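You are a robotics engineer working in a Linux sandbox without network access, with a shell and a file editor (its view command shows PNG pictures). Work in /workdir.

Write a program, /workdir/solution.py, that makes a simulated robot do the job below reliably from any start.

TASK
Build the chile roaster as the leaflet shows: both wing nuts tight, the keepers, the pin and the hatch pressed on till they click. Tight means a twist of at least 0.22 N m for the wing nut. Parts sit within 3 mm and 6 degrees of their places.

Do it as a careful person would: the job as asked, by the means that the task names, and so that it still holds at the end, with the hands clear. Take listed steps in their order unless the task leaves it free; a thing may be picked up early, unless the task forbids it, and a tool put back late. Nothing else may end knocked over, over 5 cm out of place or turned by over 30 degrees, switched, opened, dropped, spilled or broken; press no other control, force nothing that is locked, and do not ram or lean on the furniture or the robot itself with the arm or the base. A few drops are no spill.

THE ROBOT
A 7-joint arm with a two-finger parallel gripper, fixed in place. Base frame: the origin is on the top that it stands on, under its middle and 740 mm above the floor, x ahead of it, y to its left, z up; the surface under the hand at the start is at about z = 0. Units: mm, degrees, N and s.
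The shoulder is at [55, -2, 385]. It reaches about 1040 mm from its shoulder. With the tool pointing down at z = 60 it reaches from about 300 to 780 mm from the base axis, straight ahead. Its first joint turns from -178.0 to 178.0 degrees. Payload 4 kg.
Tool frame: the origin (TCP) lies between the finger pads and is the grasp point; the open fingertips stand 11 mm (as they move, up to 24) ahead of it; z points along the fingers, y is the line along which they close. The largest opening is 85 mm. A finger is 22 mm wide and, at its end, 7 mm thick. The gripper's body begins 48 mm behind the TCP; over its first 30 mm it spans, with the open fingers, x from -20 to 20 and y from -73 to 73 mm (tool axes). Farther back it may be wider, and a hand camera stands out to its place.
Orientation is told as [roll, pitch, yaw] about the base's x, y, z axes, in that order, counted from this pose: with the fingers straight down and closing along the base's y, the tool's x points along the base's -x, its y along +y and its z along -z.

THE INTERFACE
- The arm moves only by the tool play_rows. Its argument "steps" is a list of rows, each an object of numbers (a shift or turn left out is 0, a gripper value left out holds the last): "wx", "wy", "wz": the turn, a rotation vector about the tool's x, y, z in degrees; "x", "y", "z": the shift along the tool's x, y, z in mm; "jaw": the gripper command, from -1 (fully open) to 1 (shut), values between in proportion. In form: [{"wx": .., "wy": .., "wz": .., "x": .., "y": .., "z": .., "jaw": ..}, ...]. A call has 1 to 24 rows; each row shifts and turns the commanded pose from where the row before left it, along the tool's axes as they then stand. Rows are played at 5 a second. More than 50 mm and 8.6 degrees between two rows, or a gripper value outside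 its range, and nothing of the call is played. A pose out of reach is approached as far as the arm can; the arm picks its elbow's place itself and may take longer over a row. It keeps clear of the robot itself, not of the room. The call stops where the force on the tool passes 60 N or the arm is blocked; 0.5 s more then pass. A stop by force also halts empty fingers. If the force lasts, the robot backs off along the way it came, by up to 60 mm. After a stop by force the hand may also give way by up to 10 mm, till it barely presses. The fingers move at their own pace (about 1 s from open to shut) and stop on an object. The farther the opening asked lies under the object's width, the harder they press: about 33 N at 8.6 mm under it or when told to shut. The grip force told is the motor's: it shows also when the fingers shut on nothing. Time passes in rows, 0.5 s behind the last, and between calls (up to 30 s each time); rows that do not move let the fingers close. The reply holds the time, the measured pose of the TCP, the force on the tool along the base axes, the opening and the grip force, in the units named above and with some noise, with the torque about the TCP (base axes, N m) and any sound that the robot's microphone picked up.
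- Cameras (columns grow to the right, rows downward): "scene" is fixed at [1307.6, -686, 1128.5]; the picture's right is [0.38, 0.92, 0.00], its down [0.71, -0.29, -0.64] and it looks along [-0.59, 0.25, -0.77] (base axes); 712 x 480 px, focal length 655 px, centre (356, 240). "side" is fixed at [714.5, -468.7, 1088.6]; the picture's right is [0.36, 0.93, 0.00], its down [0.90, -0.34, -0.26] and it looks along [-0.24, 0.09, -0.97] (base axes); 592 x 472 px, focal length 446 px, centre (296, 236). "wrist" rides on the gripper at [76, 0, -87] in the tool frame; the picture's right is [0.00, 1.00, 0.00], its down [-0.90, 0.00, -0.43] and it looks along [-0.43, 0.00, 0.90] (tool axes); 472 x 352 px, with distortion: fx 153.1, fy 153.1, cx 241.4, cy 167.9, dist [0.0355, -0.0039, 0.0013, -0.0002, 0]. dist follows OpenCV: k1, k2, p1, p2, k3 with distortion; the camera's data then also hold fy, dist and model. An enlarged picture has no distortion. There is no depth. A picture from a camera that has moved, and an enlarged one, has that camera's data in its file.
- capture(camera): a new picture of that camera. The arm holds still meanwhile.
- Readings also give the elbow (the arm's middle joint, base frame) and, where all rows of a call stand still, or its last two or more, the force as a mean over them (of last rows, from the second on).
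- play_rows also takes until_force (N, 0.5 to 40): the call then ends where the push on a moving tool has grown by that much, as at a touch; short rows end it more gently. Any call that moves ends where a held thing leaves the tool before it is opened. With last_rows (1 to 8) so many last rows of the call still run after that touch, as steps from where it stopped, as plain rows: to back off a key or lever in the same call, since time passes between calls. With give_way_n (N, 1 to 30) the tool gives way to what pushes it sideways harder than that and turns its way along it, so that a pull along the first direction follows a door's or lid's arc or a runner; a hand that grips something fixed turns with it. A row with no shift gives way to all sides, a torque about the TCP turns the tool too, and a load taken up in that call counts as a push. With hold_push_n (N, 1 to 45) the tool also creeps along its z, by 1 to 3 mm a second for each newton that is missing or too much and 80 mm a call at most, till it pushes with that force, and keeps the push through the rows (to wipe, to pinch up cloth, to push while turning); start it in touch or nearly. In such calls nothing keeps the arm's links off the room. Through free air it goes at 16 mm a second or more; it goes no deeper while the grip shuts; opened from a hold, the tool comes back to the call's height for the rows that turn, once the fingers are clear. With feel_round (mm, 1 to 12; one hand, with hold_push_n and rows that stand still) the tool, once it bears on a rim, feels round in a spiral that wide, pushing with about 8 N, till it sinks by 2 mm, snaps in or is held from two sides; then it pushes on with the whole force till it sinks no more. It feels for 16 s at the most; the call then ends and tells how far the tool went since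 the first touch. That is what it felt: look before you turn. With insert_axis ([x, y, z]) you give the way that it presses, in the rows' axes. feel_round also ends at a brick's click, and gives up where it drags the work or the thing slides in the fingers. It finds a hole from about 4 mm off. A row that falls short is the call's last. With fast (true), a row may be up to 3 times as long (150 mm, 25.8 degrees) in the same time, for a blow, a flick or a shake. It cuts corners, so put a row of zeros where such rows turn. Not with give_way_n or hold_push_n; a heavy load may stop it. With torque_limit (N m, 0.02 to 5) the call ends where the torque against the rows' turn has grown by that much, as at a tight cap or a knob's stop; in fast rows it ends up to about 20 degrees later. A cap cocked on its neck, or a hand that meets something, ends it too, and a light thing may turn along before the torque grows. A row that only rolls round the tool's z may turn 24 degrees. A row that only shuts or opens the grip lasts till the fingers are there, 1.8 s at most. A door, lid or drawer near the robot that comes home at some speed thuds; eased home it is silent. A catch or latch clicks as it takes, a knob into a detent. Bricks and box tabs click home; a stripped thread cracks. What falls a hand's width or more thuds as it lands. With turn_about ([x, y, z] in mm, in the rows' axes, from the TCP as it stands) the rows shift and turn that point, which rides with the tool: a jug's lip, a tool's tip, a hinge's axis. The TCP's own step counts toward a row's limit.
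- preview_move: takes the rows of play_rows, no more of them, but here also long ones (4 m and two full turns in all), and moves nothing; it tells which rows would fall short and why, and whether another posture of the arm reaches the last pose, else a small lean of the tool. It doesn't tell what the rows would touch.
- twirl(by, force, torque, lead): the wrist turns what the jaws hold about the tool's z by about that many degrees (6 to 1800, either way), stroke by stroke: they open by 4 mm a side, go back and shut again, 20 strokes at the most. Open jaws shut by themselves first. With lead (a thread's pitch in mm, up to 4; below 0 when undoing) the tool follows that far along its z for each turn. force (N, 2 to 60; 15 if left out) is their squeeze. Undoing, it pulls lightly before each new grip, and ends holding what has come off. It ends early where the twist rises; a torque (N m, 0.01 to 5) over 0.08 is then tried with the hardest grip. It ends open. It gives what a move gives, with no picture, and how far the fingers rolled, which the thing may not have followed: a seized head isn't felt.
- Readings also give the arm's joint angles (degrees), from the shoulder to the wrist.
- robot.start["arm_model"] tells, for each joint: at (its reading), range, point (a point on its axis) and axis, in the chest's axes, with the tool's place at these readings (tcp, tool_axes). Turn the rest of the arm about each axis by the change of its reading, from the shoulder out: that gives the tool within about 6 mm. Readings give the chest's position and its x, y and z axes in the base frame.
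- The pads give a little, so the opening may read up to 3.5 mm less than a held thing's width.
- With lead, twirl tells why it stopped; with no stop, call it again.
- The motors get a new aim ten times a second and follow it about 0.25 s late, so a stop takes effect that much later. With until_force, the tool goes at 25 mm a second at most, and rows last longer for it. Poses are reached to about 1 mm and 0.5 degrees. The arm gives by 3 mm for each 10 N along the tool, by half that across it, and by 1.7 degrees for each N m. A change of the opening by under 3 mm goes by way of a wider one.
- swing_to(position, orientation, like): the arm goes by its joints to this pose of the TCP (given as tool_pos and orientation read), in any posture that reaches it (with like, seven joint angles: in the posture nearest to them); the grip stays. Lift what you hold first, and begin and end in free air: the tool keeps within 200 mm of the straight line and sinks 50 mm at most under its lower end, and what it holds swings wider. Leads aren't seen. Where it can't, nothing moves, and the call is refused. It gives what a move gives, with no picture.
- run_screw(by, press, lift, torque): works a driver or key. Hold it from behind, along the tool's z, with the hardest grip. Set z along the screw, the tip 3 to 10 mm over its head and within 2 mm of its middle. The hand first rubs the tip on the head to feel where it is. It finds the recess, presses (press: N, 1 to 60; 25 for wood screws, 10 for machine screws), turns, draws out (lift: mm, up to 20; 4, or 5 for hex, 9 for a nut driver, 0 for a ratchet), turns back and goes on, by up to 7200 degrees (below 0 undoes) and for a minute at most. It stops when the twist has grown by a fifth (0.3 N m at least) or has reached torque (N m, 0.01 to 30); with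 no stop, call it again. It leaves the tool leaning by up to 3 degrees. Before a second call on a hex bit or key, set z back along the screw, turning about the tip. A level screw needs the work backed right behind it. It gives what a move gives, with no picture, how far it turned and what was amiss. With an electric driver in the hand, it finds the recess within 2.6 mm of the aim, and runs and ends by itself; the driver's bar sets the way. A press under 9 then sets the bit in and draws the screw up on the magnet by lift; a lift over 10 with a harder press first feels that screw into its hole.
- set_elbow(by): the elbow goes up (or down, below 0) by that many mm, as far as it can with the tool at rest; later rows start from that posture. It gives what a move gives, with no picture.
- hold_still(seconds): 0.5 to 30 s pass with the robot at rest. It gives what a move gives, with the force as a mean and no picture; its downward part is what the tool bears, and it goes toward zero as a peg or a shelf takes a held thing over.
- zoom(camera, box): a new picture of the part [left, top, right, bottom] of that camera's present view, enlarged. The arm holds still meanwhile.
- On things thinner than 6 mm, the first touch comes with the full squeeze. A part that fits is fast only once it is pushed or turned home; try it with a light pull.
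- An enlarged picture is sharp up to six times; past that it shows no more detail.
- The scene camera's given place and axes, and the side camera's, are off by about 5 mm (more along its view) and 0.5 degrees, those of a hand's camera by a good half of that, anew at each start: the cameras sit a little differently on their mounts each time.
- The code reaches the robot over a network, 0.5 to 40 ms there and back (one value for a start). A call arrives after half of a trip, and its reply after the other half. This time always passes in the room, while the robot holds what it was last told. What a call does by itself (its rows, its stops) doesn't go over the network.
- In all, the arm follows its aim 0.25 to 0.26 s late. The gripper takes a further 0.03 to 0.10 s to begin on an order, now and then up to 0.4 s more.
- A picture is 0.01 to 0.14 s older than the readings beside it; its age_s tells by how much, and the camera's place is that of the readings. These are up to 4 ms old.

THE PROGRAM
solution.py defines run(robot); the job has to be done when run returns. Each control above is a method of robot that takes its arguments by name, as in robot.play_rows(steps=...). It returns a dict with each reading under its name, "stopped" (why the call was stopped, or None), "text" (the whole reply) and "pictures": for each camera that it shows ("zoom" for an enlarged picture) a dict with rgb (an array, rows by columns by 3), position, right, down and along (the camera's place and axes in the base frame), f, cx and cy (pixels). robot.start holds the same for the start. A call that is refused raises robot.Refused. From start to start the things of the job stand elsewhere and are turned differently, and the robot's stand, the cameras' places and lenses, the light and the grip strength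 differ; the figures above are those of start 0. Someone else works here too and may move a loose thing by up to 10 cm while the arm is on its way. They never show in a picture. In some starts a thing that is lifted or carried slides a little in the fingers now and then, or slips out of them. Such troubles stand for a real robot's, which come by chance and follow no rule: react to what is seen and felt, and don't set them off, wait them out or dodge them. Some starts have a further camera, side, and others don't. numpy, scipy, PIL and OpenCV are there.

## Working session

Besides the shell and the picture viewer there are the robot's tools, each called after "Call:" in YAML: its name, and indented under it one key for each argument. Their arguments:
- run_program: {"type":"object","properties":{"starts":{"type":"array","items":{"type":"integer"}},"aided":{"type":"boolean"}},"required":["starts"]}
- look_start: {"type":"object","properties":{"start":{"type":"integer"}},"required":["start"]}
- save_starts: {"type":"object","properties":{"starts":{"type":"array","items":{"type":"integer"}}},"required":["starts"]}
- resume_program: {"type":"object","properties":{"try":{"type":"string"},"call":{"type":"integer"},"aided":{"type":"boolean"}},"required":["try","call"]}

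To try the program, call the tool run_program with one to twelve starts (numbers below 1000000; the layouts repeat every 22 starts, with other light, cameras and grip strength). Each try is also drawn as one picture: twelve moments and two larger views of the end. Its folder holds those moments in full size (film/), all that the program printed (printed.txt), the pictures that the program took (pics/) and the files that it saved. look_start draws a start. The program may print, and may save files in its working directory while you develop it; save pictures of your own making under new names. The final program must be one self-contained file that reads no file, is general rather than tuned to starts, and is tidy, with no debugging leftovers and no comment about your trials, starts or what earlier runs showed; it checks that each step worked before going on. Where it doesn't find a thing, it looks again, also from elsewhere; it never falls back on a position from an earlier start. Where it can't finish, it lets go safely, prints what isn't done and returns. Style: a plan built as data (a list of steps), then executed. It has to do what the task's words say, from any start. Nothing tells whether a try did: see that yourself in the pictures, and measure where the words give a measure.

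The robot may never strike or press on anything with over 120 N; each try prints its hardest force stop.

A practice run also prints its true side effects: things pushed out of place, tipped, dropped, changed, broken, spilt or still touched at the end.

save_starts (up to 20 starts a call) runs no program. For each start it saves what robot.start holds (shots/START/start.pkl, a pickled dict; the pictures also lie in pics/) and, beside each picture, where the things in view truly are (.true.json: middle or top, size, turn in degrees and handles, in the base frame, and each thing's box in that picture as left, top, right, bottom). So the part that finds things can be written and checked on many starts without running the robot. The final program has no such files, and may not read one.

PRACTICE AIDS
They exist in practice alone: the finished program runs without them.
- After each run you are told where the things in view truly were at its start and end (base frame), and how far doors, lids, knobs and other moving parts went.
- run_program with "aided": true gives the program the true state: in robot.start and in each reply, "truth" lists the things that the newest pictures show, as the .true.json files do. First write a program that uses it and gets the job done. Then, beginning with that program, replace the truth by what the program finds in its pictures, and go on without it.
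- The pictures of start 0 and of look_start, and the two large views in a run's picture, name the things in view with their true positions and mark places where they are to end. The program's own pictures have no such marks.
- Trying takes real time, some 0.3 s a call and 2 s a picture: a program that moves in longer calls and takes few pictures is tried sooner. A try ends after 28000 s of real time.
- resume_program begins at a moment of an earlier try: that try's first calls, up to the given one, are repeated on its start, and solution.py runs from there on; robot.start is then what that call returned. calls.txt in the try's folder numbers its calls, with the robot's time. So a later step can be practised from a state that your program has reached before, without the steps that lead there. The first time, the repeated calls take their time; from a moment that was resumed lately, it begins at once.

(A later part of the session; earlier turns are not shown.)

```bash
cd /workdir; ls; wc -l src/*.py dev/*.py
```

```text
dev
pics
runs
shots
solution.py
src
start0
   219 src/a_geometry.py
   152 src/b_models.py
   182 src/c_vision.py
   127 src/d_arm.py
   152 src/e_cell.py
   180 src/f_grips.py
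   184 src/g_eyes.py
   150 src/h_skills.py
   162 src/i_nut.py
    50 src/j_plan.py
     7 dev/core.py
     2 dev/data0.py
     7 dev/ed.py
    20 dev/grip.py
    62 dev/hooks.py
     6 dev/leaf.py
    34 dev/lib0.py
    62 dev/measure.py
    57 dev/models_p.py
    17 dev/mont.py
    32 dev/stand.py
     7 dev/sv.py
    20 dev/t_arm.py
    10 dev/t_fixed.py
    18 dev/t_route.py
    21 dev/t_wing.py
    19 dev/t_wing2.py
    13 dev/t_wing3.py
    42 dev/tri.py
     7 dev/truth.py
    11 dev/viz.py
    27 dev/x_nut.py
  2059 total
```

```bash
cd /workdir; cat src/a_geometry.py src/b_models.py
```

```text
import contextlib
import functools
import heapq
import itertools
from dataclasses import dataclass, field

import cv2
import numpy as np
from scipy.spatial import ConvexHull
from scipy.spatial.transform import Rotation

cv2.setNumThreads(1)

# ----------------------------------------------------------------------------
# Frames: a pose is a 4 x 4 matrix; lengths are in mm and angles in degrees.
# ----------------------------------------------------------------------------

X, Y, Z = np.eye(3)
ORIGIN = np.eye(4)


def shift(*p):
    T = ORIGIN.copy()
    T[:3, 3] = np.ravel(p)
    return T


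def turn(axis, angle=1.0):
    T = ORIGIN.copy()
    T[:3, :3] = cv2.Rodrigues(np.radians(np.asarray(axis, float) * angle))[0]
    return T


def turn_about(point, axis, angle=1.0):
    return shift(point) @ turn(axis, angle) @ shift(-np.asarray(point, float))


def inverse(T):
    U = ORIGIN.copy()
    U[:3, :3] = T[:3, :3].T
    U[:3, 3] = -T[:3, :3].T @ T[:3, 3]
    return U


def apply(T, points):
    return np.asarray(points, float) @ T[:3, :3].T + T[:3, 3]


def rotvec(T):
    return Rotation.from_matrix(T[:3, :3]).as_rotvec(degrees=True)


def norm(v):
    return np.sqrt(np.einsum("...i,...i", v, v))


def unit(v):
    return v / np.maximum(norm(v), 1e-9)[..., None]


def angle_between(a, b):
    return np.degrees(np.arccos(np.clip(np.dot(unit(a), unit(b)), -1, 1)))


def wrap(angle):
    return (angle + 180) % 360 - 180


def frame(y, z, origin=(0, 0, 0)):
    """The pose with this z axis and, as nearly as can be, this y axis."""
    T, z = shift(origin), unit(np.asarray(z, float))
    x = unit(np.cross(y, z))
    T[:3, :3] = np.c_[x, np.cross(z, x), z]
    return T


def placed(T, position):
    """The pose T, moved without turning to the given position."""
    return shift(np.asarray(position, float) - T[:3, 3]) @ T


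def blend(A, B, t):
    """The pose a share t of the way from A to B."""
    return placed(A @ turn(rotvec(inverse(A) @ B), t), (1 - t) * A[:3, 3] + t * B[:3, 3])


def apart(A, B):
    """The distance and the angle between two poses."""
    return norm(A[:3, 3] - B[:3, 3]), norm(rotvec(inverse(A) @ B))


def thinned(poses, angle):
    """The fewest of these poses after the first that lie no more than this angle apart."""
    kept = [poses[0]]
    for pose, following in zip(poses[1:], poses[2:]):
        if apart(kept[-1], following)[1] > angle:
            kept.append(pose)
    return [*kept[1:], poses[-1]]


# ----------------------------------------------------------------------------
# Shapes: unions of convex pieces, with the edges that a camera can see.
# ----------------------------------------------------------------------------


def box(x, y, z):
    return np.array(list(itertools.product(x, y, z)), float)


def prism(outline, axis, span):
    """A convex outline drawn out along the axis with this index."""
    return np.array([np.insert(np.array(p, float), axis, h) for h in span for p in outline])


def circle(radius, centre=(0, 0), n=16):
    a = (np.arange(n) + 0.5) * 2 * np.pi / n
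    return np.c_[np.cos(a), np.sin(a)] * radius + centre


def lathe(profile, axis, centre=(0, 0), n=16):
    """A turned piece from (place along the axis, radius) pairs."""
    return np.vstack([prism(circle(r, centre, n), axis, [h]) for h, r in profile])


def rounded(half_x, half_y, radius):
    ring = circle(radius, n=24)
    return ring + np.sign(ring) * (half_x - radius, half_y - radius)


def mirrored(outline):
    return [(-a, b) for a, b in outline]


class Shape:
    """pieces: (material, corners) pairs; marks: (closed line, normal of its face) pairs."""

    def __init__(self, pieces, marks=(), step=2.5):
        self.pieces = pieces
        self.corners = np.vstack([corners for _, corners in pieces])
        self.low, self.high = self.corners.min(0), self.corners.max(0)
        self.middle, self.radius = (self.low + self.high) / 2, norm(self.high - self.low) / 2
        self.marks, self.step = marks, step
        self.hulls = [ConvexHull(corners) for _, corners in pieces]
        planes = [np.unique(hull.equations.round(4) + 0.0, axis=0) for hull in self.hulls]
        self.planes = np.vstack(planes).astype(np.float32)
        self.first = np.cumsum([0] + [len(p) for p in planes[:-1]])

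    def distance(self, points):
        """A lower bound of each point's distance from the shape, negative inside."""
        height = self.planes[:, :3] @ points.T.astype(np.float32) + self.planes[:, 3:]
        return np.maximum.reduceat(height, self.first).min(0)

    def hides(self, points, eye, slack=0.25):
        """Whether the shape lies between each point and the eye."""
        here = self.planes[:, :3] @ points.T.astype(np.float32) + self.planes[:, 3:] + slack
        there = self.planes[:, :3] @ eye.astype(np.float32)[:, None] + self.planes[:, 3:] + slack
        t = here / np.where(here == there, 1e-9, here - there)
        enter = np.where(here > 0, np.where(there > 0, 2, t), 0)
        leave = np.where((here <= 0) & (there > 0), t, 1)
        return (np.maximum.reduceat(enter, self.first) < np.minimum.reduceat(leave, self.first)).any(0)

    def edges(self):
        """Samples along all edges: point, direction, both face normals, and whether sharp."""
        lines = []
        for hull in self.hulls:
            sharp_from = 25 if len(hull.points) < 24 else 60
            for face, others in enumerate(hull.neighbors):
                for k, other in enumerate(others):
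                    n1, n2 = hull.equations[[face, other], :3]
                    if other > face and n1 @ n2 < 0.9995:
                        a, b = hull.points[np.delete(hull.simplices[face], k)]
                        lines.append((a, b, n1, n2, angle_between(n1, n2) > sharp_from))
        for line, normal in self.marks:
            lines += [(a, b, normal, normal, True) for a, b in zip(line, np.roll(line, 1, 0))]
        a, b, n1, n2, sharp = map(np.array, zip(*lines))
        count = np.maximum(1, norm(b - a) // self.step).astype(int)
        i = np.repeat(np.arange(len(a)), count)
        t = np.concatenate([(np.arange(n) + 0.5) / n for n in count])[:, None]
        P, D, n1, n2, sharp = a[i] + t * (b - a)[i], unit(b - a)[i], n1[i], n2[i], sharp[i]
        is_mark = (n1 == n2).all(1)
        side = np.cross(D, n1)
        inside = sum(self.distance(P + u * n1 + v * side) < 0 for u, v in circle(0.4, n=12))
        seam = (inside == 6) & (np.sum(n1 * n2, 1) < 0.9) | (inside > 10)
        keep = is_mark | ~seam
        return P[keep], D[keep], n1[keep], n2[keep], sharp[keep]

    def skin(self):
        """Samples over the outer faces: point, normal and material."""
        rng, parts = np.random.default_rng(0), []
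        cell = max(self.step, np.sqrt(sum(hull.area for hull in self.hulls) / 900))
        for (material, _), hull in zip(self.pieces, self.hulls):
            corners = hull.points[hull.simplices]
            area = norm(np.cross(corners[:, 1] - corners[:, 0], corners[:, 2] - corners[:, 0]))
            i = rng.choice(len(area), int(hull.area / cell ** 2) + 4, p=area / area.sum())
            P = np.einsum("nk,nkd->nd", rng.dirichlet((1, 1, 1), len(i)), corners[i])
            parts.append((P, hull.equations[i, :3], np.full(len(i), material)))
        P, N, material = (np.concatenate(column) for column in zip(*parts))
        keep = self.distance(P + 0.3 * N) > 0
        return P[keep], N[keep], material[keep]

    def cloud(self):
        """Points on corners and edges, where a first touch comes."""
        points = np.vstack([self.corners, self.edges[0]])
        return points[np.unique(points // (1.5 * self.step), axis=0, return_index=True)[1]]


def gap(one, pose, other, other_pose, within):
    """The distance between two placed shapes, if it is under within."""
    least, relative = within, inverse(other_pose) @ pose
    for a, b, T in ((one, other, relative), (other, one, inverse(relative))):
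        points = T[:3, :3] @ a.cloud.T + T[:3, 3:]
        near = np.abs(points - b.middle[:, None]) < (b.high - b.middle + within)[:, None]
        near = near[0] & near[1] & near[2]
        if near.any():
            least = min(least, b.distance(points[:, near].T).min())
    return least


# ----------------------------------------------------------------------------
# The parts of the kit, what stands near them, and the robot's own outline.
# ----------------------------------------------------------------------------

PLATE_TOP = 14.0     # upper face of the base
STUD_X = 126.0       # studs, from the middle of the base
STUD_TOP = 31.5
FOOT_TOP = 19.0      # upper face of an upright's foot on the base
FORK_X = 93.0
FORK_TOP = 126.0
KEEPER_Z = 120.0     # lower face of a keeper on its fork
AXLE_Z = 110.0
HUB_X = 105.0        # inner face of the crank's hub on the axle
HOLE_X = 129.2       # the pin's hole in the axle
AXLE_END = 139.0


def flat(outline, height):
    return prism(outline, 2, [height]), Z


def make_base():
    pieces = [("dark", prism(rounded(155, 70, 15), 2, (10.2, PLATE_TOP)))]
    for s in (-1, 1):
        pieces.append(("steel", lathe([(14, 2.9), (30.5, 2.9), (STUD_TOP, 2.1)], 2, (s * STUD_X, 0), 12)))
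        pieces.append(("steel", lathe([(14, 2.9), (35.8, 2.9), (38.2, 2.1)], 2, (s * 64, 0), 12)))
        for t in (-1, 1):
            pieces.append(("steel", lathe([(14, 2.4), (19, 2.4), (22.3, 1.6)], 2, (s * 110, t * 30), 12)))
    return Shape(pieces, [flat(rounded(52.1, 18.1, 12.6), PLATE_TOP)], 4)


def make_upright():
    """Origin: under the stud's hole. The foot points along x."""
    plate = (-35.9, -30.1)
    leg = [(45, 4.8), (16.9, 87.3), (0, 87.3), (0, 82.8), (32.9, 4.8)]
    prong = [(16.9, 87.3), (16.9, 112), (8.3, 112), (4.7, 104), (4.7, 87.3)]
    pieces = [box((-35.9, 20), (-45, 45), (0, 4.8)), box(plate, (-35, 35), (4.8, 17.5)), box(plate, (-16.9, 16.9), (74, 92))]
    pieces += [prism(outline, 0, plate) for outline in (leg, mirrored(leg), prong, mirrored(prong))]
    holes = [flat(circle(r, centre), 4.8) for r, centre in ((3.6, (0, 0)), (3, (-16, 30)), (3, (-16, -30)))]
    return Shape([("red", piece) for piece in pieces], holes)


def make_nut():
    wing = [(6.6, 3), (11.7, 4.1), (17.8, 12), (17.9, 20.5), (16.8, 22), (12, 22), (6.1, 12.3)]
    pieces = [lathe([(0, 7.6), (12.2, 6.4)], 2, n=20)] + [prism(w, 1, (-1.6, 1.6)) for w in (wing, mirrored(wing))]
    bore = [flat(circle(3.4), 12.2), (prism(circle(3.4), 2, [0]), -Z)]
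    return Shape([("steel", piece) for piece in pieces], bore, 1.2)


def make_spreader():
    pieces = [box((-74.9, 74.9), (-26.9, 26.9), (13.9, 16))]
    pieces += [box((-74.9, 74.9), (s * 26.9, s * 24.8), (0, 13.9)) for s in (-1, 1)]
    holes = [circle(3.9, (s * 64, 0), 8) for s in (-1, 1)]
    holes += [circle(3, (12 * i, 14 * j), 8) for i in range(-4, 5) for j in (-1, 0, 1)]
    marks = [flat(hole, 16) for hole in holes] + [(prism(hole, 2, [13.9]), -Z) for hole in holes]
    return Shape([("tan", piece) for piece in pieces], marks, 3)


def make_drum():
    """Origin: the middle of the cage. The square end of the axle points along x."""
    hexagon = [(52.7 * np.cos(a), 52.7 * np.sin(a)) for a in np.radians(np.arange(0, 360, 60))]
    square = np.vstack([box((103, 135), (-4.1, 4.1), (-4.1, 4.1)), box([AXLE_END], (-3, 3), (-3, 3))])
    pieces = [("mesh", prism(hexagon, 0, (-65, 65))), ("steel", square)]
    for s in (-1, 1):
        pieces.append(("steel", lathe([(s * 65, 7.9), (s * 88.7, 7.9)], 0)))
        pieces.append(("steel", lathe([(s * 88.7, 3.9), (s * 103.5, 3.9)], 0)))
    opening = [(-52.4, -19.1), (52.4, -19.1), (52.4, 19.1), (-52.4, 19.1)]
    return Shape(pieces, [flat(opening, 45.7), flat(circle(2.2, (HOLE_X, 0), 12), 4.1)], 3)


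def make_crank():
    """Origin: the hub's inner face. The handle points along x and the arm hangs along -z."""
    bore = [(-5, -5), (5, -5), (5, 5), (-5, 5)]
    handle = [(14.8, 5.8), (22.2, 9.2), (59.2, 9.2), (64, 8.3), (65.5, 6.3)]
    return Shape([("dark", lathe([(0, 10.1), (1, 11.1), (14, 11.1), (15, 10.1)], 0, n=20)),
                  ("dark", box((9.9, 14.8), (-6.8, 6.8), (-56.7, -8))),
                  ("wood", lathe(handle, 0, (0, -50), 20))],
                 [(prism(bore, 0, [0]), -X), (prism(bore, 0, [15]), X)], 2)


def make_pin():
    """Origin: the tip. The head is up."""
    return Shape([("steel", lathe([(0, 1.1), (1.5, 1.7), (14, 1.7)], 2, n=12)),
                  ("gold", lathe([(14, 4.8), (15, 4.8), (17, 3.4)], 2)),
                  ("gold", lathe([(17, 3.4), (22.5, 3.4)], 2)),
                  ("gold", lathe([(22.5, 3.4), (26.2, 6.9), (35.7, 6.9), (37.2, 6)], 2, n=20))], step=1.2)


def make_hatch():
    return Shape([("steel", box((-57.9, 57.9), (-23.7, 23.7), (6.8, 8.3))),
                  ("steel", box((-51, 51), (-18, 18), (0, 6.8))),
                  ("dark", lathe([(8.3, 4.9), (14, 4.9)], 2)),
                  ("wood", lathe([(14, 7), (16.2, 10), (28.2, 10), (30.1, 8.5)], 2, n=20))])


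def make_holder():
    pieces = [box((-35, 35), (-45, 45), (0, 11)), box((-34.7, -21.2), (8.2, 31.8), (11, 92)),
              lathe([(-21.2, 4.2), (13.8, 4.2)], 0, (20, 80)), box((6.2, 23.8), (-38.9, -21.2), (11, 28)),
              box((22.5, 34.9), (8.4, 31.6), (11, 19.3))]
    return Shape([("wood", piece) for piece in pieces], [flat(circle(2.2, (15, -30), 12), 28)])


def make_leaflet():
    """Origin: the middle of the lower edge. The printed side faces -y."""
    lean = shift(0, 0, 2) @ turn(X, 60)
    panels = [(-200 + 101 * i, 8 + 87.5 * j) for i in range(4) for j in (1, 2)] + [(-200, 8)]
    frames = [[(x, y), (x + 101, y), (x + 101, y + 87.5), (x, y + 87.5)] for x, y in panels]
    frames.append([(-99, 8), (204, 8), (204, 95.5), (-99, 95.5)])
    marks = [(apply(lean, prism(np.array(frame) - (2, 0), 2, [0])), lean[:3, 2]) for frame in frames]
    return Shape([("paper", apply(lean, box((-210, 210), (0, 300), (-3, 0))))], marks, 8)


def tip_reach(width):
    """How far the fingertips stand ahead of the TCP at this opening."""
    return -33.3 + np.sqrt(57.4 ** 2 - (width / 2 - 5.7) ** 2)


@functools.lru_cache(64)
def make_hand(width, whole=True):
    """The gripper in the tool frame at this opening; whole adds the wrist and the cameras."""
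    y, z = width / 2, tip_reach(width)
    swing = np.arctan2(36.8, 44.0) - np.arctan2(y - 5.7, z + 33.3) - 0.12
    knuckle = (30.6 + 31.7 * np.cos(swing), -83.5 + 31.7 * np.sin(swing))
    inner, outer = (y + 7.5, z - 44.5), (y + 25.5, z - 51)

    def link(a, b, half):
        return np.vstack([circle(6.3, a, 8), circle(6.3, b, 8)]), half

    finger = [([(y, z), (y + 7, z), (y + 7, z - 37.5), (y, z - 37.5)], 11),
              ([(y + 7, z - 4), (y + 12, z - 7), (y + 14.5, z - 39), (y + 7, z - 39)], 7.5),
              link(inner, outer, 13.5), link((13.2, -77.5), inner, 19.5),
              link(knuckle, outer, 13.5), link((30.6, -83.5), knuckle, 10)]
    pieces = [prism(side, 0, (-half, half)) for outline, half in finger for side in (outline, mirrored(outline))]
    pieces.append(prism([(20, -63), (44, -86), (38, -104), *mirrored([(20, -63), (44, -86), (38, -104)])], 0, (-20, 20)))
    if whole:
        pieces += [lathe([(-100, 38), (-140, 39), (-310, 44)], 2, n=12), box((62, 96), (-14, 14), (-114, -81)),
                   box((30, 74), (-46, 46), (-190, -140)), box((-53, -30), (-15, 15), (-124, -83))]
    return Shape([("dark", piece) for piece in pieces], step=4)


SHAPES = {
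    "base": make_base(), "upright": make_upright(), "nut": make_nut(), "spreader": make_spreader(),
    "drum": make_drum(), "keeper": Shape([("gold", box((-7.6, 7.6), (-21.7, 21.7), (0, 17)))], step=1.5),
    "crank": make_crank(), "pin": make_pin(), "hatch": make_hatch(), "holder": make_holder(),
    "leaflet": make_leaflet(),
    "stand": Shape([("dark", box((-86, 123), (-131, 210), (70, 101))), ("steel", lathe([(0, 105), (70, 105)], 2)),
                    ("dark", lathe([(101, 44), (120, 44)], 2, (-53, 170))),
                    ("dark", lathe([(120, 26), (900, 26)], 2, (-53, 170))),
                    ("steel", lathe([(101, 48), (430, 48)], 2, (60, 0)))], step=8),
}
```

```bash
cd /workdir; cat src/c_vision.py src/d_arm.py
```

```text
# ----------------------------------------------------------------------------
# Fitting shapes to pictures by their edges.
# ----------------------------------------------------------------------------


@dataclass
class Camera:
    """How far a camera's given pose may be off, the weight of its pictures, and its correction in its own axes."""
    doubt: tuple
    trust: float = 1.0
    fix: np.ndarray = field(default_factory=lambda: np.eye(4))


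class View:
    """One undistorted picture, with the things that may hide others in it."""

    def __init__(self, picture, camera, blockers=()):
        self.rgb = np.ascontiguousarray(picture["rgb"], np.uint8)
        self.given = shift(picture["position"])
        axes = np.array([picture[key] for key in ("right", "down", "along")]).T
        self.given[:3, :3] = Rotation.from_matrix(axes).as_matrix()
        self.f, self.centre = picture["f"], np.array([picture["cx"], picture["cy"]]) - 0.5
        self.size = np.array(self.rgb.shape[1::-1])
        self.camera, self.blockers = camera, list(blockers)

    @property
    def pose(self):
        return self.given @ self.camera.fix

    def project(self, points):
        """Pixels and depths of points."""
        P = apply(inverse(self.pose), points)
        depth = np.maximum(P[..., 2], 1.0)
        return P[..., :2] / depth[..., None] * self.f + self.centre, depth

    def lift(self, pixels, height):
        """The points at this height that the pixels show."""
        pose = self.pose
        xy = (np.asarray(pixels, float) - self.centre) / self.f
        ray = xy @ pose[:3, :2].T + pose[:3, 2]
        return pose[:3, 3] + ray * ((height - pose[2, 3]) / np.minimum(ray[..., 2:], -0.05))

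    def contains(self, pixels, margin=3):
        return ((pixels >= margin) & (pixels < self.size - margin)).all(-1)

    def unblocked(self, points, others=()):
        """Which points nothing hides; others are further (shape, pose) pairs."""
        eye, free = self.pose[:3, 3], np.ones(len(points), bool)
        ray = unit(points - eye)
        for shape, pose in [*self.blockers, *others]:
            near = free & (norm(np.cross(ray, apply(pose, shape.middle) - eye)) < shape.radius)
            if near.any():
                back = inverse(pose)
                free[near] = ~shape.hides(apply(back, points[near]), apply(back, eye))
        return free

    def outline(self, shape, pose, others=(), most=450):
        """The shape's visible edge samples: points and directions in its own frame."""
        P, D, n1, n2, sharp = shape.edges
        eye = apply(inverse(pose), self.pose[:3, 3])
        front1, front2 = np.sum((eye - P) * n1, 1) > 0, np.sum((eye - P) * n2, 1) > 0
        i = np.flatnonzero((front1 != front2) | (sharp & front1))
        i = i[self.contains(self.project(apply(pose, P[i]))[0])]
        i = i[norm(np.cross(D[i], unit(P[i] - eye))) > 0.25]
        if len(i) > most:
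            i = i[np.linspace(0, len(i) - 1, most).astype(int)]
        i = i[self.unblocked(apply(pose, P[i]), [(shape, pose), *others])]
        return P[i], D[i], front1[i] != front2[i]

    def normals(self, points, directions):
        """Pixels and depths of edge samples, with their unit normals in the picture."""
        pixels, depth = self.project(points)
        along = unit(self.project(points + 0.1 * directions)[0] - pixels)
        return pixels, depth, np.c_[-along[:, 1], along[:, 0]]

    def steps(self, pixels, normals, reach, keep=5):
        """Offsets and strengths of the clearest changes of colour along each normal."""
        stride = max(1.0, reach / 24)
        offsets = np.arange(-int(reach / stride) - 2, int(reach / stride) + 3) * stride
        low, high = np.maximum([pixels.min(0) - reach - 8, pixels.max(0) + reach + 8], 0).astype(int)
        image = np.sqrt(self.rgb[low[1]:high[1], low[0]:high[0]].astype(np.float32) + 12)
        image, line = cv2.GaussianBlur(image, (0, 0), 0.6 * stride), 0
        for side in (-2.0, -1.0, 0.0, 1.0, 2.0):
            start = pixels - low + side * np.c_[normals[:, 1], -normals[:, 0]]
            grid = (start[:, None] + offsets[:, None] * normals[:, None]).astype(np.float32)
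            line = line + cv2.remap(image, grid, None, cv2.INTER_LINEAR, borderMode=cv2.BORDER_REPLICATE) / 5
        slope = norm(line[:, 2:] - line[:, :-2])
        before, here, after = slope[:, :-2], slope[:, 1:-1], slope[:, 2:]
        strength = np.where((here > before) & (here >= after), here - 0.7 * np.median(slope, 1)[:, None], 0)
        place = offsets[2:-2] + stride * (after - before) / np.maximum(4 * here - 2 * before - 2 * after, 1e-6)
        best = np.argsort(-strength, 1)[:, :keep]
        return np.take_along_axis(place, best, 1), np.maximum(np.take_along_axis(strength, best, 1), 0)


@dataclass(eq=False)
class Body:
    """A shape at a pose. doubt: how far it may be off, as turns and shifts in the given axes.

    riders are further (shape, pose in the body's frame) pairs that go along with it.
    """
    shape: Shape
    pose: np.ndarray
    doubt: tuple = (0.01, 0.01, 10, 10, 10, 0.01)
    axes: np.ndarray = field(default_factory=lambda: np.eye(3))
    riders: tuple = ()
    support: float = 0.0
    samples: int = 0

    @property
    def parts(self):
        return [(self.shape, self.pose), *((shape, self.pose @ pose) for shape, pose in self.riders)]


def match(view, body, others, reach):
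    """Pairs the body's visible edge samples with candidate edges in the picture."""
    parts, lines = body.parts, []
    for i, (shape, pose) in enumerate(parts):
        P, D, rim = view.outline(shape, pose, [*others, *parts[:i], *parts[i + 1:]])
        lines.append((apply(pose, P), D @ pose[:3, :3].T, rim))
    points, directions, rim = (np.concatenate(column) for column in zip(*lines))
    if len(points) < 6:
        return None
    P, (pixels, depth, normals) = apply(inverse(body.pose), points), view.normals(points, directions)
    offsets, strength = view.steps(pixels, normals, max(4.0, reach * view.f / depth.mean()))
    trust = strength ** 2 / (strength ** 2 + 0.35 ** 2) * (0.4 + 0.6 * strength / (strength.max(1)[:, None] + 1e-6))
    return P, normals, np.sum(pixels * normals, 1)[:, None] + offsets, trust * np.where(rim, 1, 0.6)[:, None]


def residuals(view, body, matched, spread):
    """Each sample's miss of its edge in mm, its weight, and how the miss grows as the point moves."""
    P, normals, targets, trust = matched
    points, pose = apply(body.pose, P), view.pose
    pixels, depth = view.project(points)
    scale = depth / view.f
    misses = (np.sum(pixels * normals, 1)[:, None] - targets) * scale[:, None]
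    width = np.hypot(spread, 0.7 * scale)
    odds = trust * np.exp(-0.5 * (misses / width[:, None]) ** 2)
    total = odds.sum(1)
    miss = (odds * misses).sum(1) / (total + 1e-9)
    weight = total / (total + 0.25) / width ** 2
    slant = np.sum((pixels - view.centre) * normals, 1) / view.f
    return points, miss, weight, np.c_[normals, -slant] @ pose[:3, :3].T, width


def fit(bodies, views, others=(), cameras=(), reach=6.0):
    """Moves the bodies, and corrects the cameras, until the edges lie on those in the views."""
    unknowns = [*bodies, *cameras]
    prior = 1 / np.concatenate([np.array(u.doubt, float) for u in unknowns]) ** 2
    moved = np.zeros(len(prior))
    stages = [r for r in (reach, reach / 2, reach / 4) if r > 1.6] + [1.2, 0.8]
    for stage in stages:
        pairs = [(view, b, match(view, body, [p for o in bodies if o is not body for p in o.parts] + list(others), stage))
                 for view in views for b, body in enumerate(bodies)]
        pairs = [pair for pair in pairs if pair[2] is not None]
        for spread in np.array([0.55, 0.5, 0.42, 0.35, 0.3, 0.25]) * stage:
            H, g = np.diag(prior), prior * moved
            for view, b, matched in pairs:
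                body = bodies[b]
                points, miss, weight, grow, _ = residuals(view, body, matched, spread)
                J = np.zeros((len(miss), len(prior)))
                lever = np.radians(np.cross(points - apply(body.pose, body.shape.middle), grow))
                J[:, 6 * b:6 * b + 6] = np.c_[lever @ body.axes, grow @ body.axes]
                for c, camera in enumerate(cameras, len(bodies)):
                    if camera is view.camera:
                        pose = view.pose
                        lever = np.radians(np.cross(points - pose[:3, 3], grow))
                        J[:, 6 * c:6 * c + 6] = -np.c_[lever @ pose[:3, :3], grow @ pose[:3, :3]]
                weight = weight * min(1, 40 / len(miss)) ** 0.5 * min(1, stage / 8) * view.camera.trust
                H, g = H + J.T @ (J * weight[:, None]), g + J.T @ (miss * weight)
            step = -np.linalg.solve(H, g)
            moved += step
            for body, (w, v) in zip(bodies, step.reshape(-1, 2, 3)):
                middle = apply(body.pose, body.shape.middle)
                body.pose = shift(body.axes @ v) @ turn_about(middle, body.axes @ w) @ body.pose
            for camera, (w, v) in zip(cameras, step.reshape(-1, 2, 3)[len(bodies):]):
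                camera.fix = camera.fix @ shift(v) @ turn(w)
    for b, body in enumerate(bodies):
        hits = [residuals(view, body, matched, 0.35) for view, k, matched in pairs if k == b]
        hits = np.concatenate([weight * width ** 2 for _, _, weight, _, width in hits] or [np.zeros(0)])
        body.samples, body.support = len(hits), float(np.mean(hits > 0.35)) if len(hits) else 0.0


# ----------------------------------------------------------------------------
# The arm: its postures, and the robot's controls told in poses.
# ----------------------------------------------------------------------------

SHOULDER = np.array([60.0, 0.0, 385.0])
UPPER_ARM, FOREARM, WRIST = 420.8, 314.4, 309.5
DOWN = np.diag([-1.0, 1.0, -1.0, 1.0])
LINKS = [Shape([("steel", lathe([(start, 52), (length + 40, 52)], 2, n=8))], step=20)
         for start, length in ((0, UPPER_ARM), (-40, FOREARM))]
MAST_AZIMUTH = 84    # the upper arm keeps to this side of the mast on the stand


class Setback(Exception):
    """Something didn't go as planned; the step may be tried again."""


def link_poses(q):
    """The poses of the upper arm, the forearm and the tool at these joint angles."""
    upper = shift(SHOULDER) @ turn(Z, q[0]) @ turn(Y, q[1])
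    fore = upper @ shift(0, 0, UPPER_ARM) @ turn(Z, -q[2]) @ turn(Y, q[3])
    wrist = fore @ shift(0, 0, FOREARM) @ turn(Z, -q[4]) @ turn(Y, q[5])
    return upper, fore, wrist @ turn(Z, 180 - q[6]) @ shift(0, 0, WRIST)


def posture(tool):
    """Joint angles that reach this pose with the elbow as high as the mast allows, or None."""
    reach = apply(tool, (0, 0, -WRIST)) - SHOULDER
    span, line = norm(reach), unit(reach)
    if not 255 < span < 724 or norm(reach[:2]) < 200:
        return None
    along = (UPPER_ARM ** 2 - FOREARM ** 2 + span ** 2) / (2 * span)
    up = np.sqrt(UPPER_ARM ** 2 - along ** 2) * unit(Z - line * line[2])
    for swivel in range(0, 61, 6):
        elbow = along * line + apply(turn(line, swivel), up)
        q1, q2 = np.degrees(np.arctan2(elbow[1], elbow[0])), angle_between(elbow, Z)
        if q1 < MAST_AZIMUTH:
            break
    else:
        return None
    upper = turn(Z, q1) @ turn(Y, q2)
    fore = (reach - elbow) @ upper[:3, :3]
    q3, q4 = np.degrees(np.arctan2(-fore[1], fore[0])), angle_between(fore, Z)
    M = inverse(upper @ turn(Z, -q3) @ turn(Y, q4)) @ tool
    q5, q6 = -np.degrees(np.arctan2(M[1, 2], M[0, 2])), angle_between(M[:3, 2], Z)
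    q7 = -np.degrees(np.arctan2(-M[2, 1], M[2, 0]))
    if abs(q5) > 110:
        q5, q6, q7 = wrap(q5 + 180), -q6, wrap(q7 + 180)
    return np.array([q1, q2, q3, q4, q5, q6, q7]) if abs(q6) < 112 and abs(q7) < 166 else None


def roll(q):
    """How far the hand is rolled from the forearm."""
    return q[6] + q[4] * np.cos(np.radians(q[5]))


def jaw_for(width):
    return float(np.clip(1 - width / 42.5, -1, 1))


class Arm:
    """pose is the measured pose of the tool and aim the commanded one."""

    def __init__(self, robot):
        self.robot, self.sounds = robot, []
        self.take(robot.start)
        self.idle = self.force

    def take(self, reply, aim=None):
        self.reply, self.stopped = reply, reply["stopped"]
        self.pose = shift(reply["tool_pos"])
        self.pose[:3, :3] = Rotation.from_euler("xyz", reply["orientation"], degrees=True).as_matrix() @ DOWN[:3, :3]
        self.aim = self.pose if aim is None or self.stopped else aim
        self.joints, self.width = np.array(reply["joint angles"]), reply["width"]
        self.force = np.array(reply.get("mean force", reply["ft_force"]))
        self.torque = np.array(reply["wrist_torque"])
        self.sounds += [line for line in reply["text"].splitlines() if any(w in line for w in ("sound", "click", "thud", "crack"))]

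    def follow(self, poses, rest=0, widths=(), **options):
        """Plays one row to each pose, the first ones with these openings; returns whether none was stopped."""
        poses, rows = [self.aim, *poses] + [poses[-1]] * rest, []
        for before, after in zip(poses, poses[1:]):
            step = inverse(before) @ after
            rows.append(dict(zip(("x", "y", "z", "wx", "wy", "wz"), np.r_[step[:3, 3], rotvec(step)].round(4).tolist())))
        for row, width in zip(rows, widths):
            row["jaw"] = jaw_for(width)
        for first in range(0, len(rows), 24):
            self.take(self.robot.play_rows(steps=rows[first:first + 24], **options), poses[:first + 25][-1])
            if self.stopped:
                return False
        return True

    def line(self, goal, stride=35.0, rest=0, **options):
        distance, angle = apart(self.aim, goal)
        count = int(max(distance / stride, angle / 8.2)) + 1
        return self.follow([blend(self.aim, goal, (i + 1) / count) for i in range(count)], rest, **options)

    def move(self, goal, stride=35.0, rest=0, **options):
        """A straight move that is expected to meet nothing."""
        if not self.line(goal, stride, rest, **options):
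            raise Setback(f"a move was stopped ({self.stopped})")

    def swing(self, goal, like):
        orientation = Rotation.from_matrix((goal @ DOWN)[:3, :3]).as_euler("xyz", degrees=True)
        try:
            self.take(self.robot.swing_to(position=goal[:3, 3].tolist(), orientation=orientation.tolist(),
                                          like=like.tolist()), goal)
        except self.robot.Refused:
            return False
        if self.stopped:
            raise Setback(f"a swing was stopped ({self.stopped})")
        return True

    def open(self, width):
        self.take(self.robot.play_rows(steps=[{"jaw": jaw_for(width)}]), self.aim)

    def shut(self):
        self.open(0)

    def press(self, way, force, rows=5, **options):
        """Pushes along way with this force."""
        axis = (way @ self.aim[:3, :3]).tolist()
        self.take(self.robot.play_rows(steps=[{"z": 0}] * rows, hold_push_n=force, insert_axis=axis, **options))

    def links(self):
        return list(zip(LINKS, link_poses(self.joints)))
```

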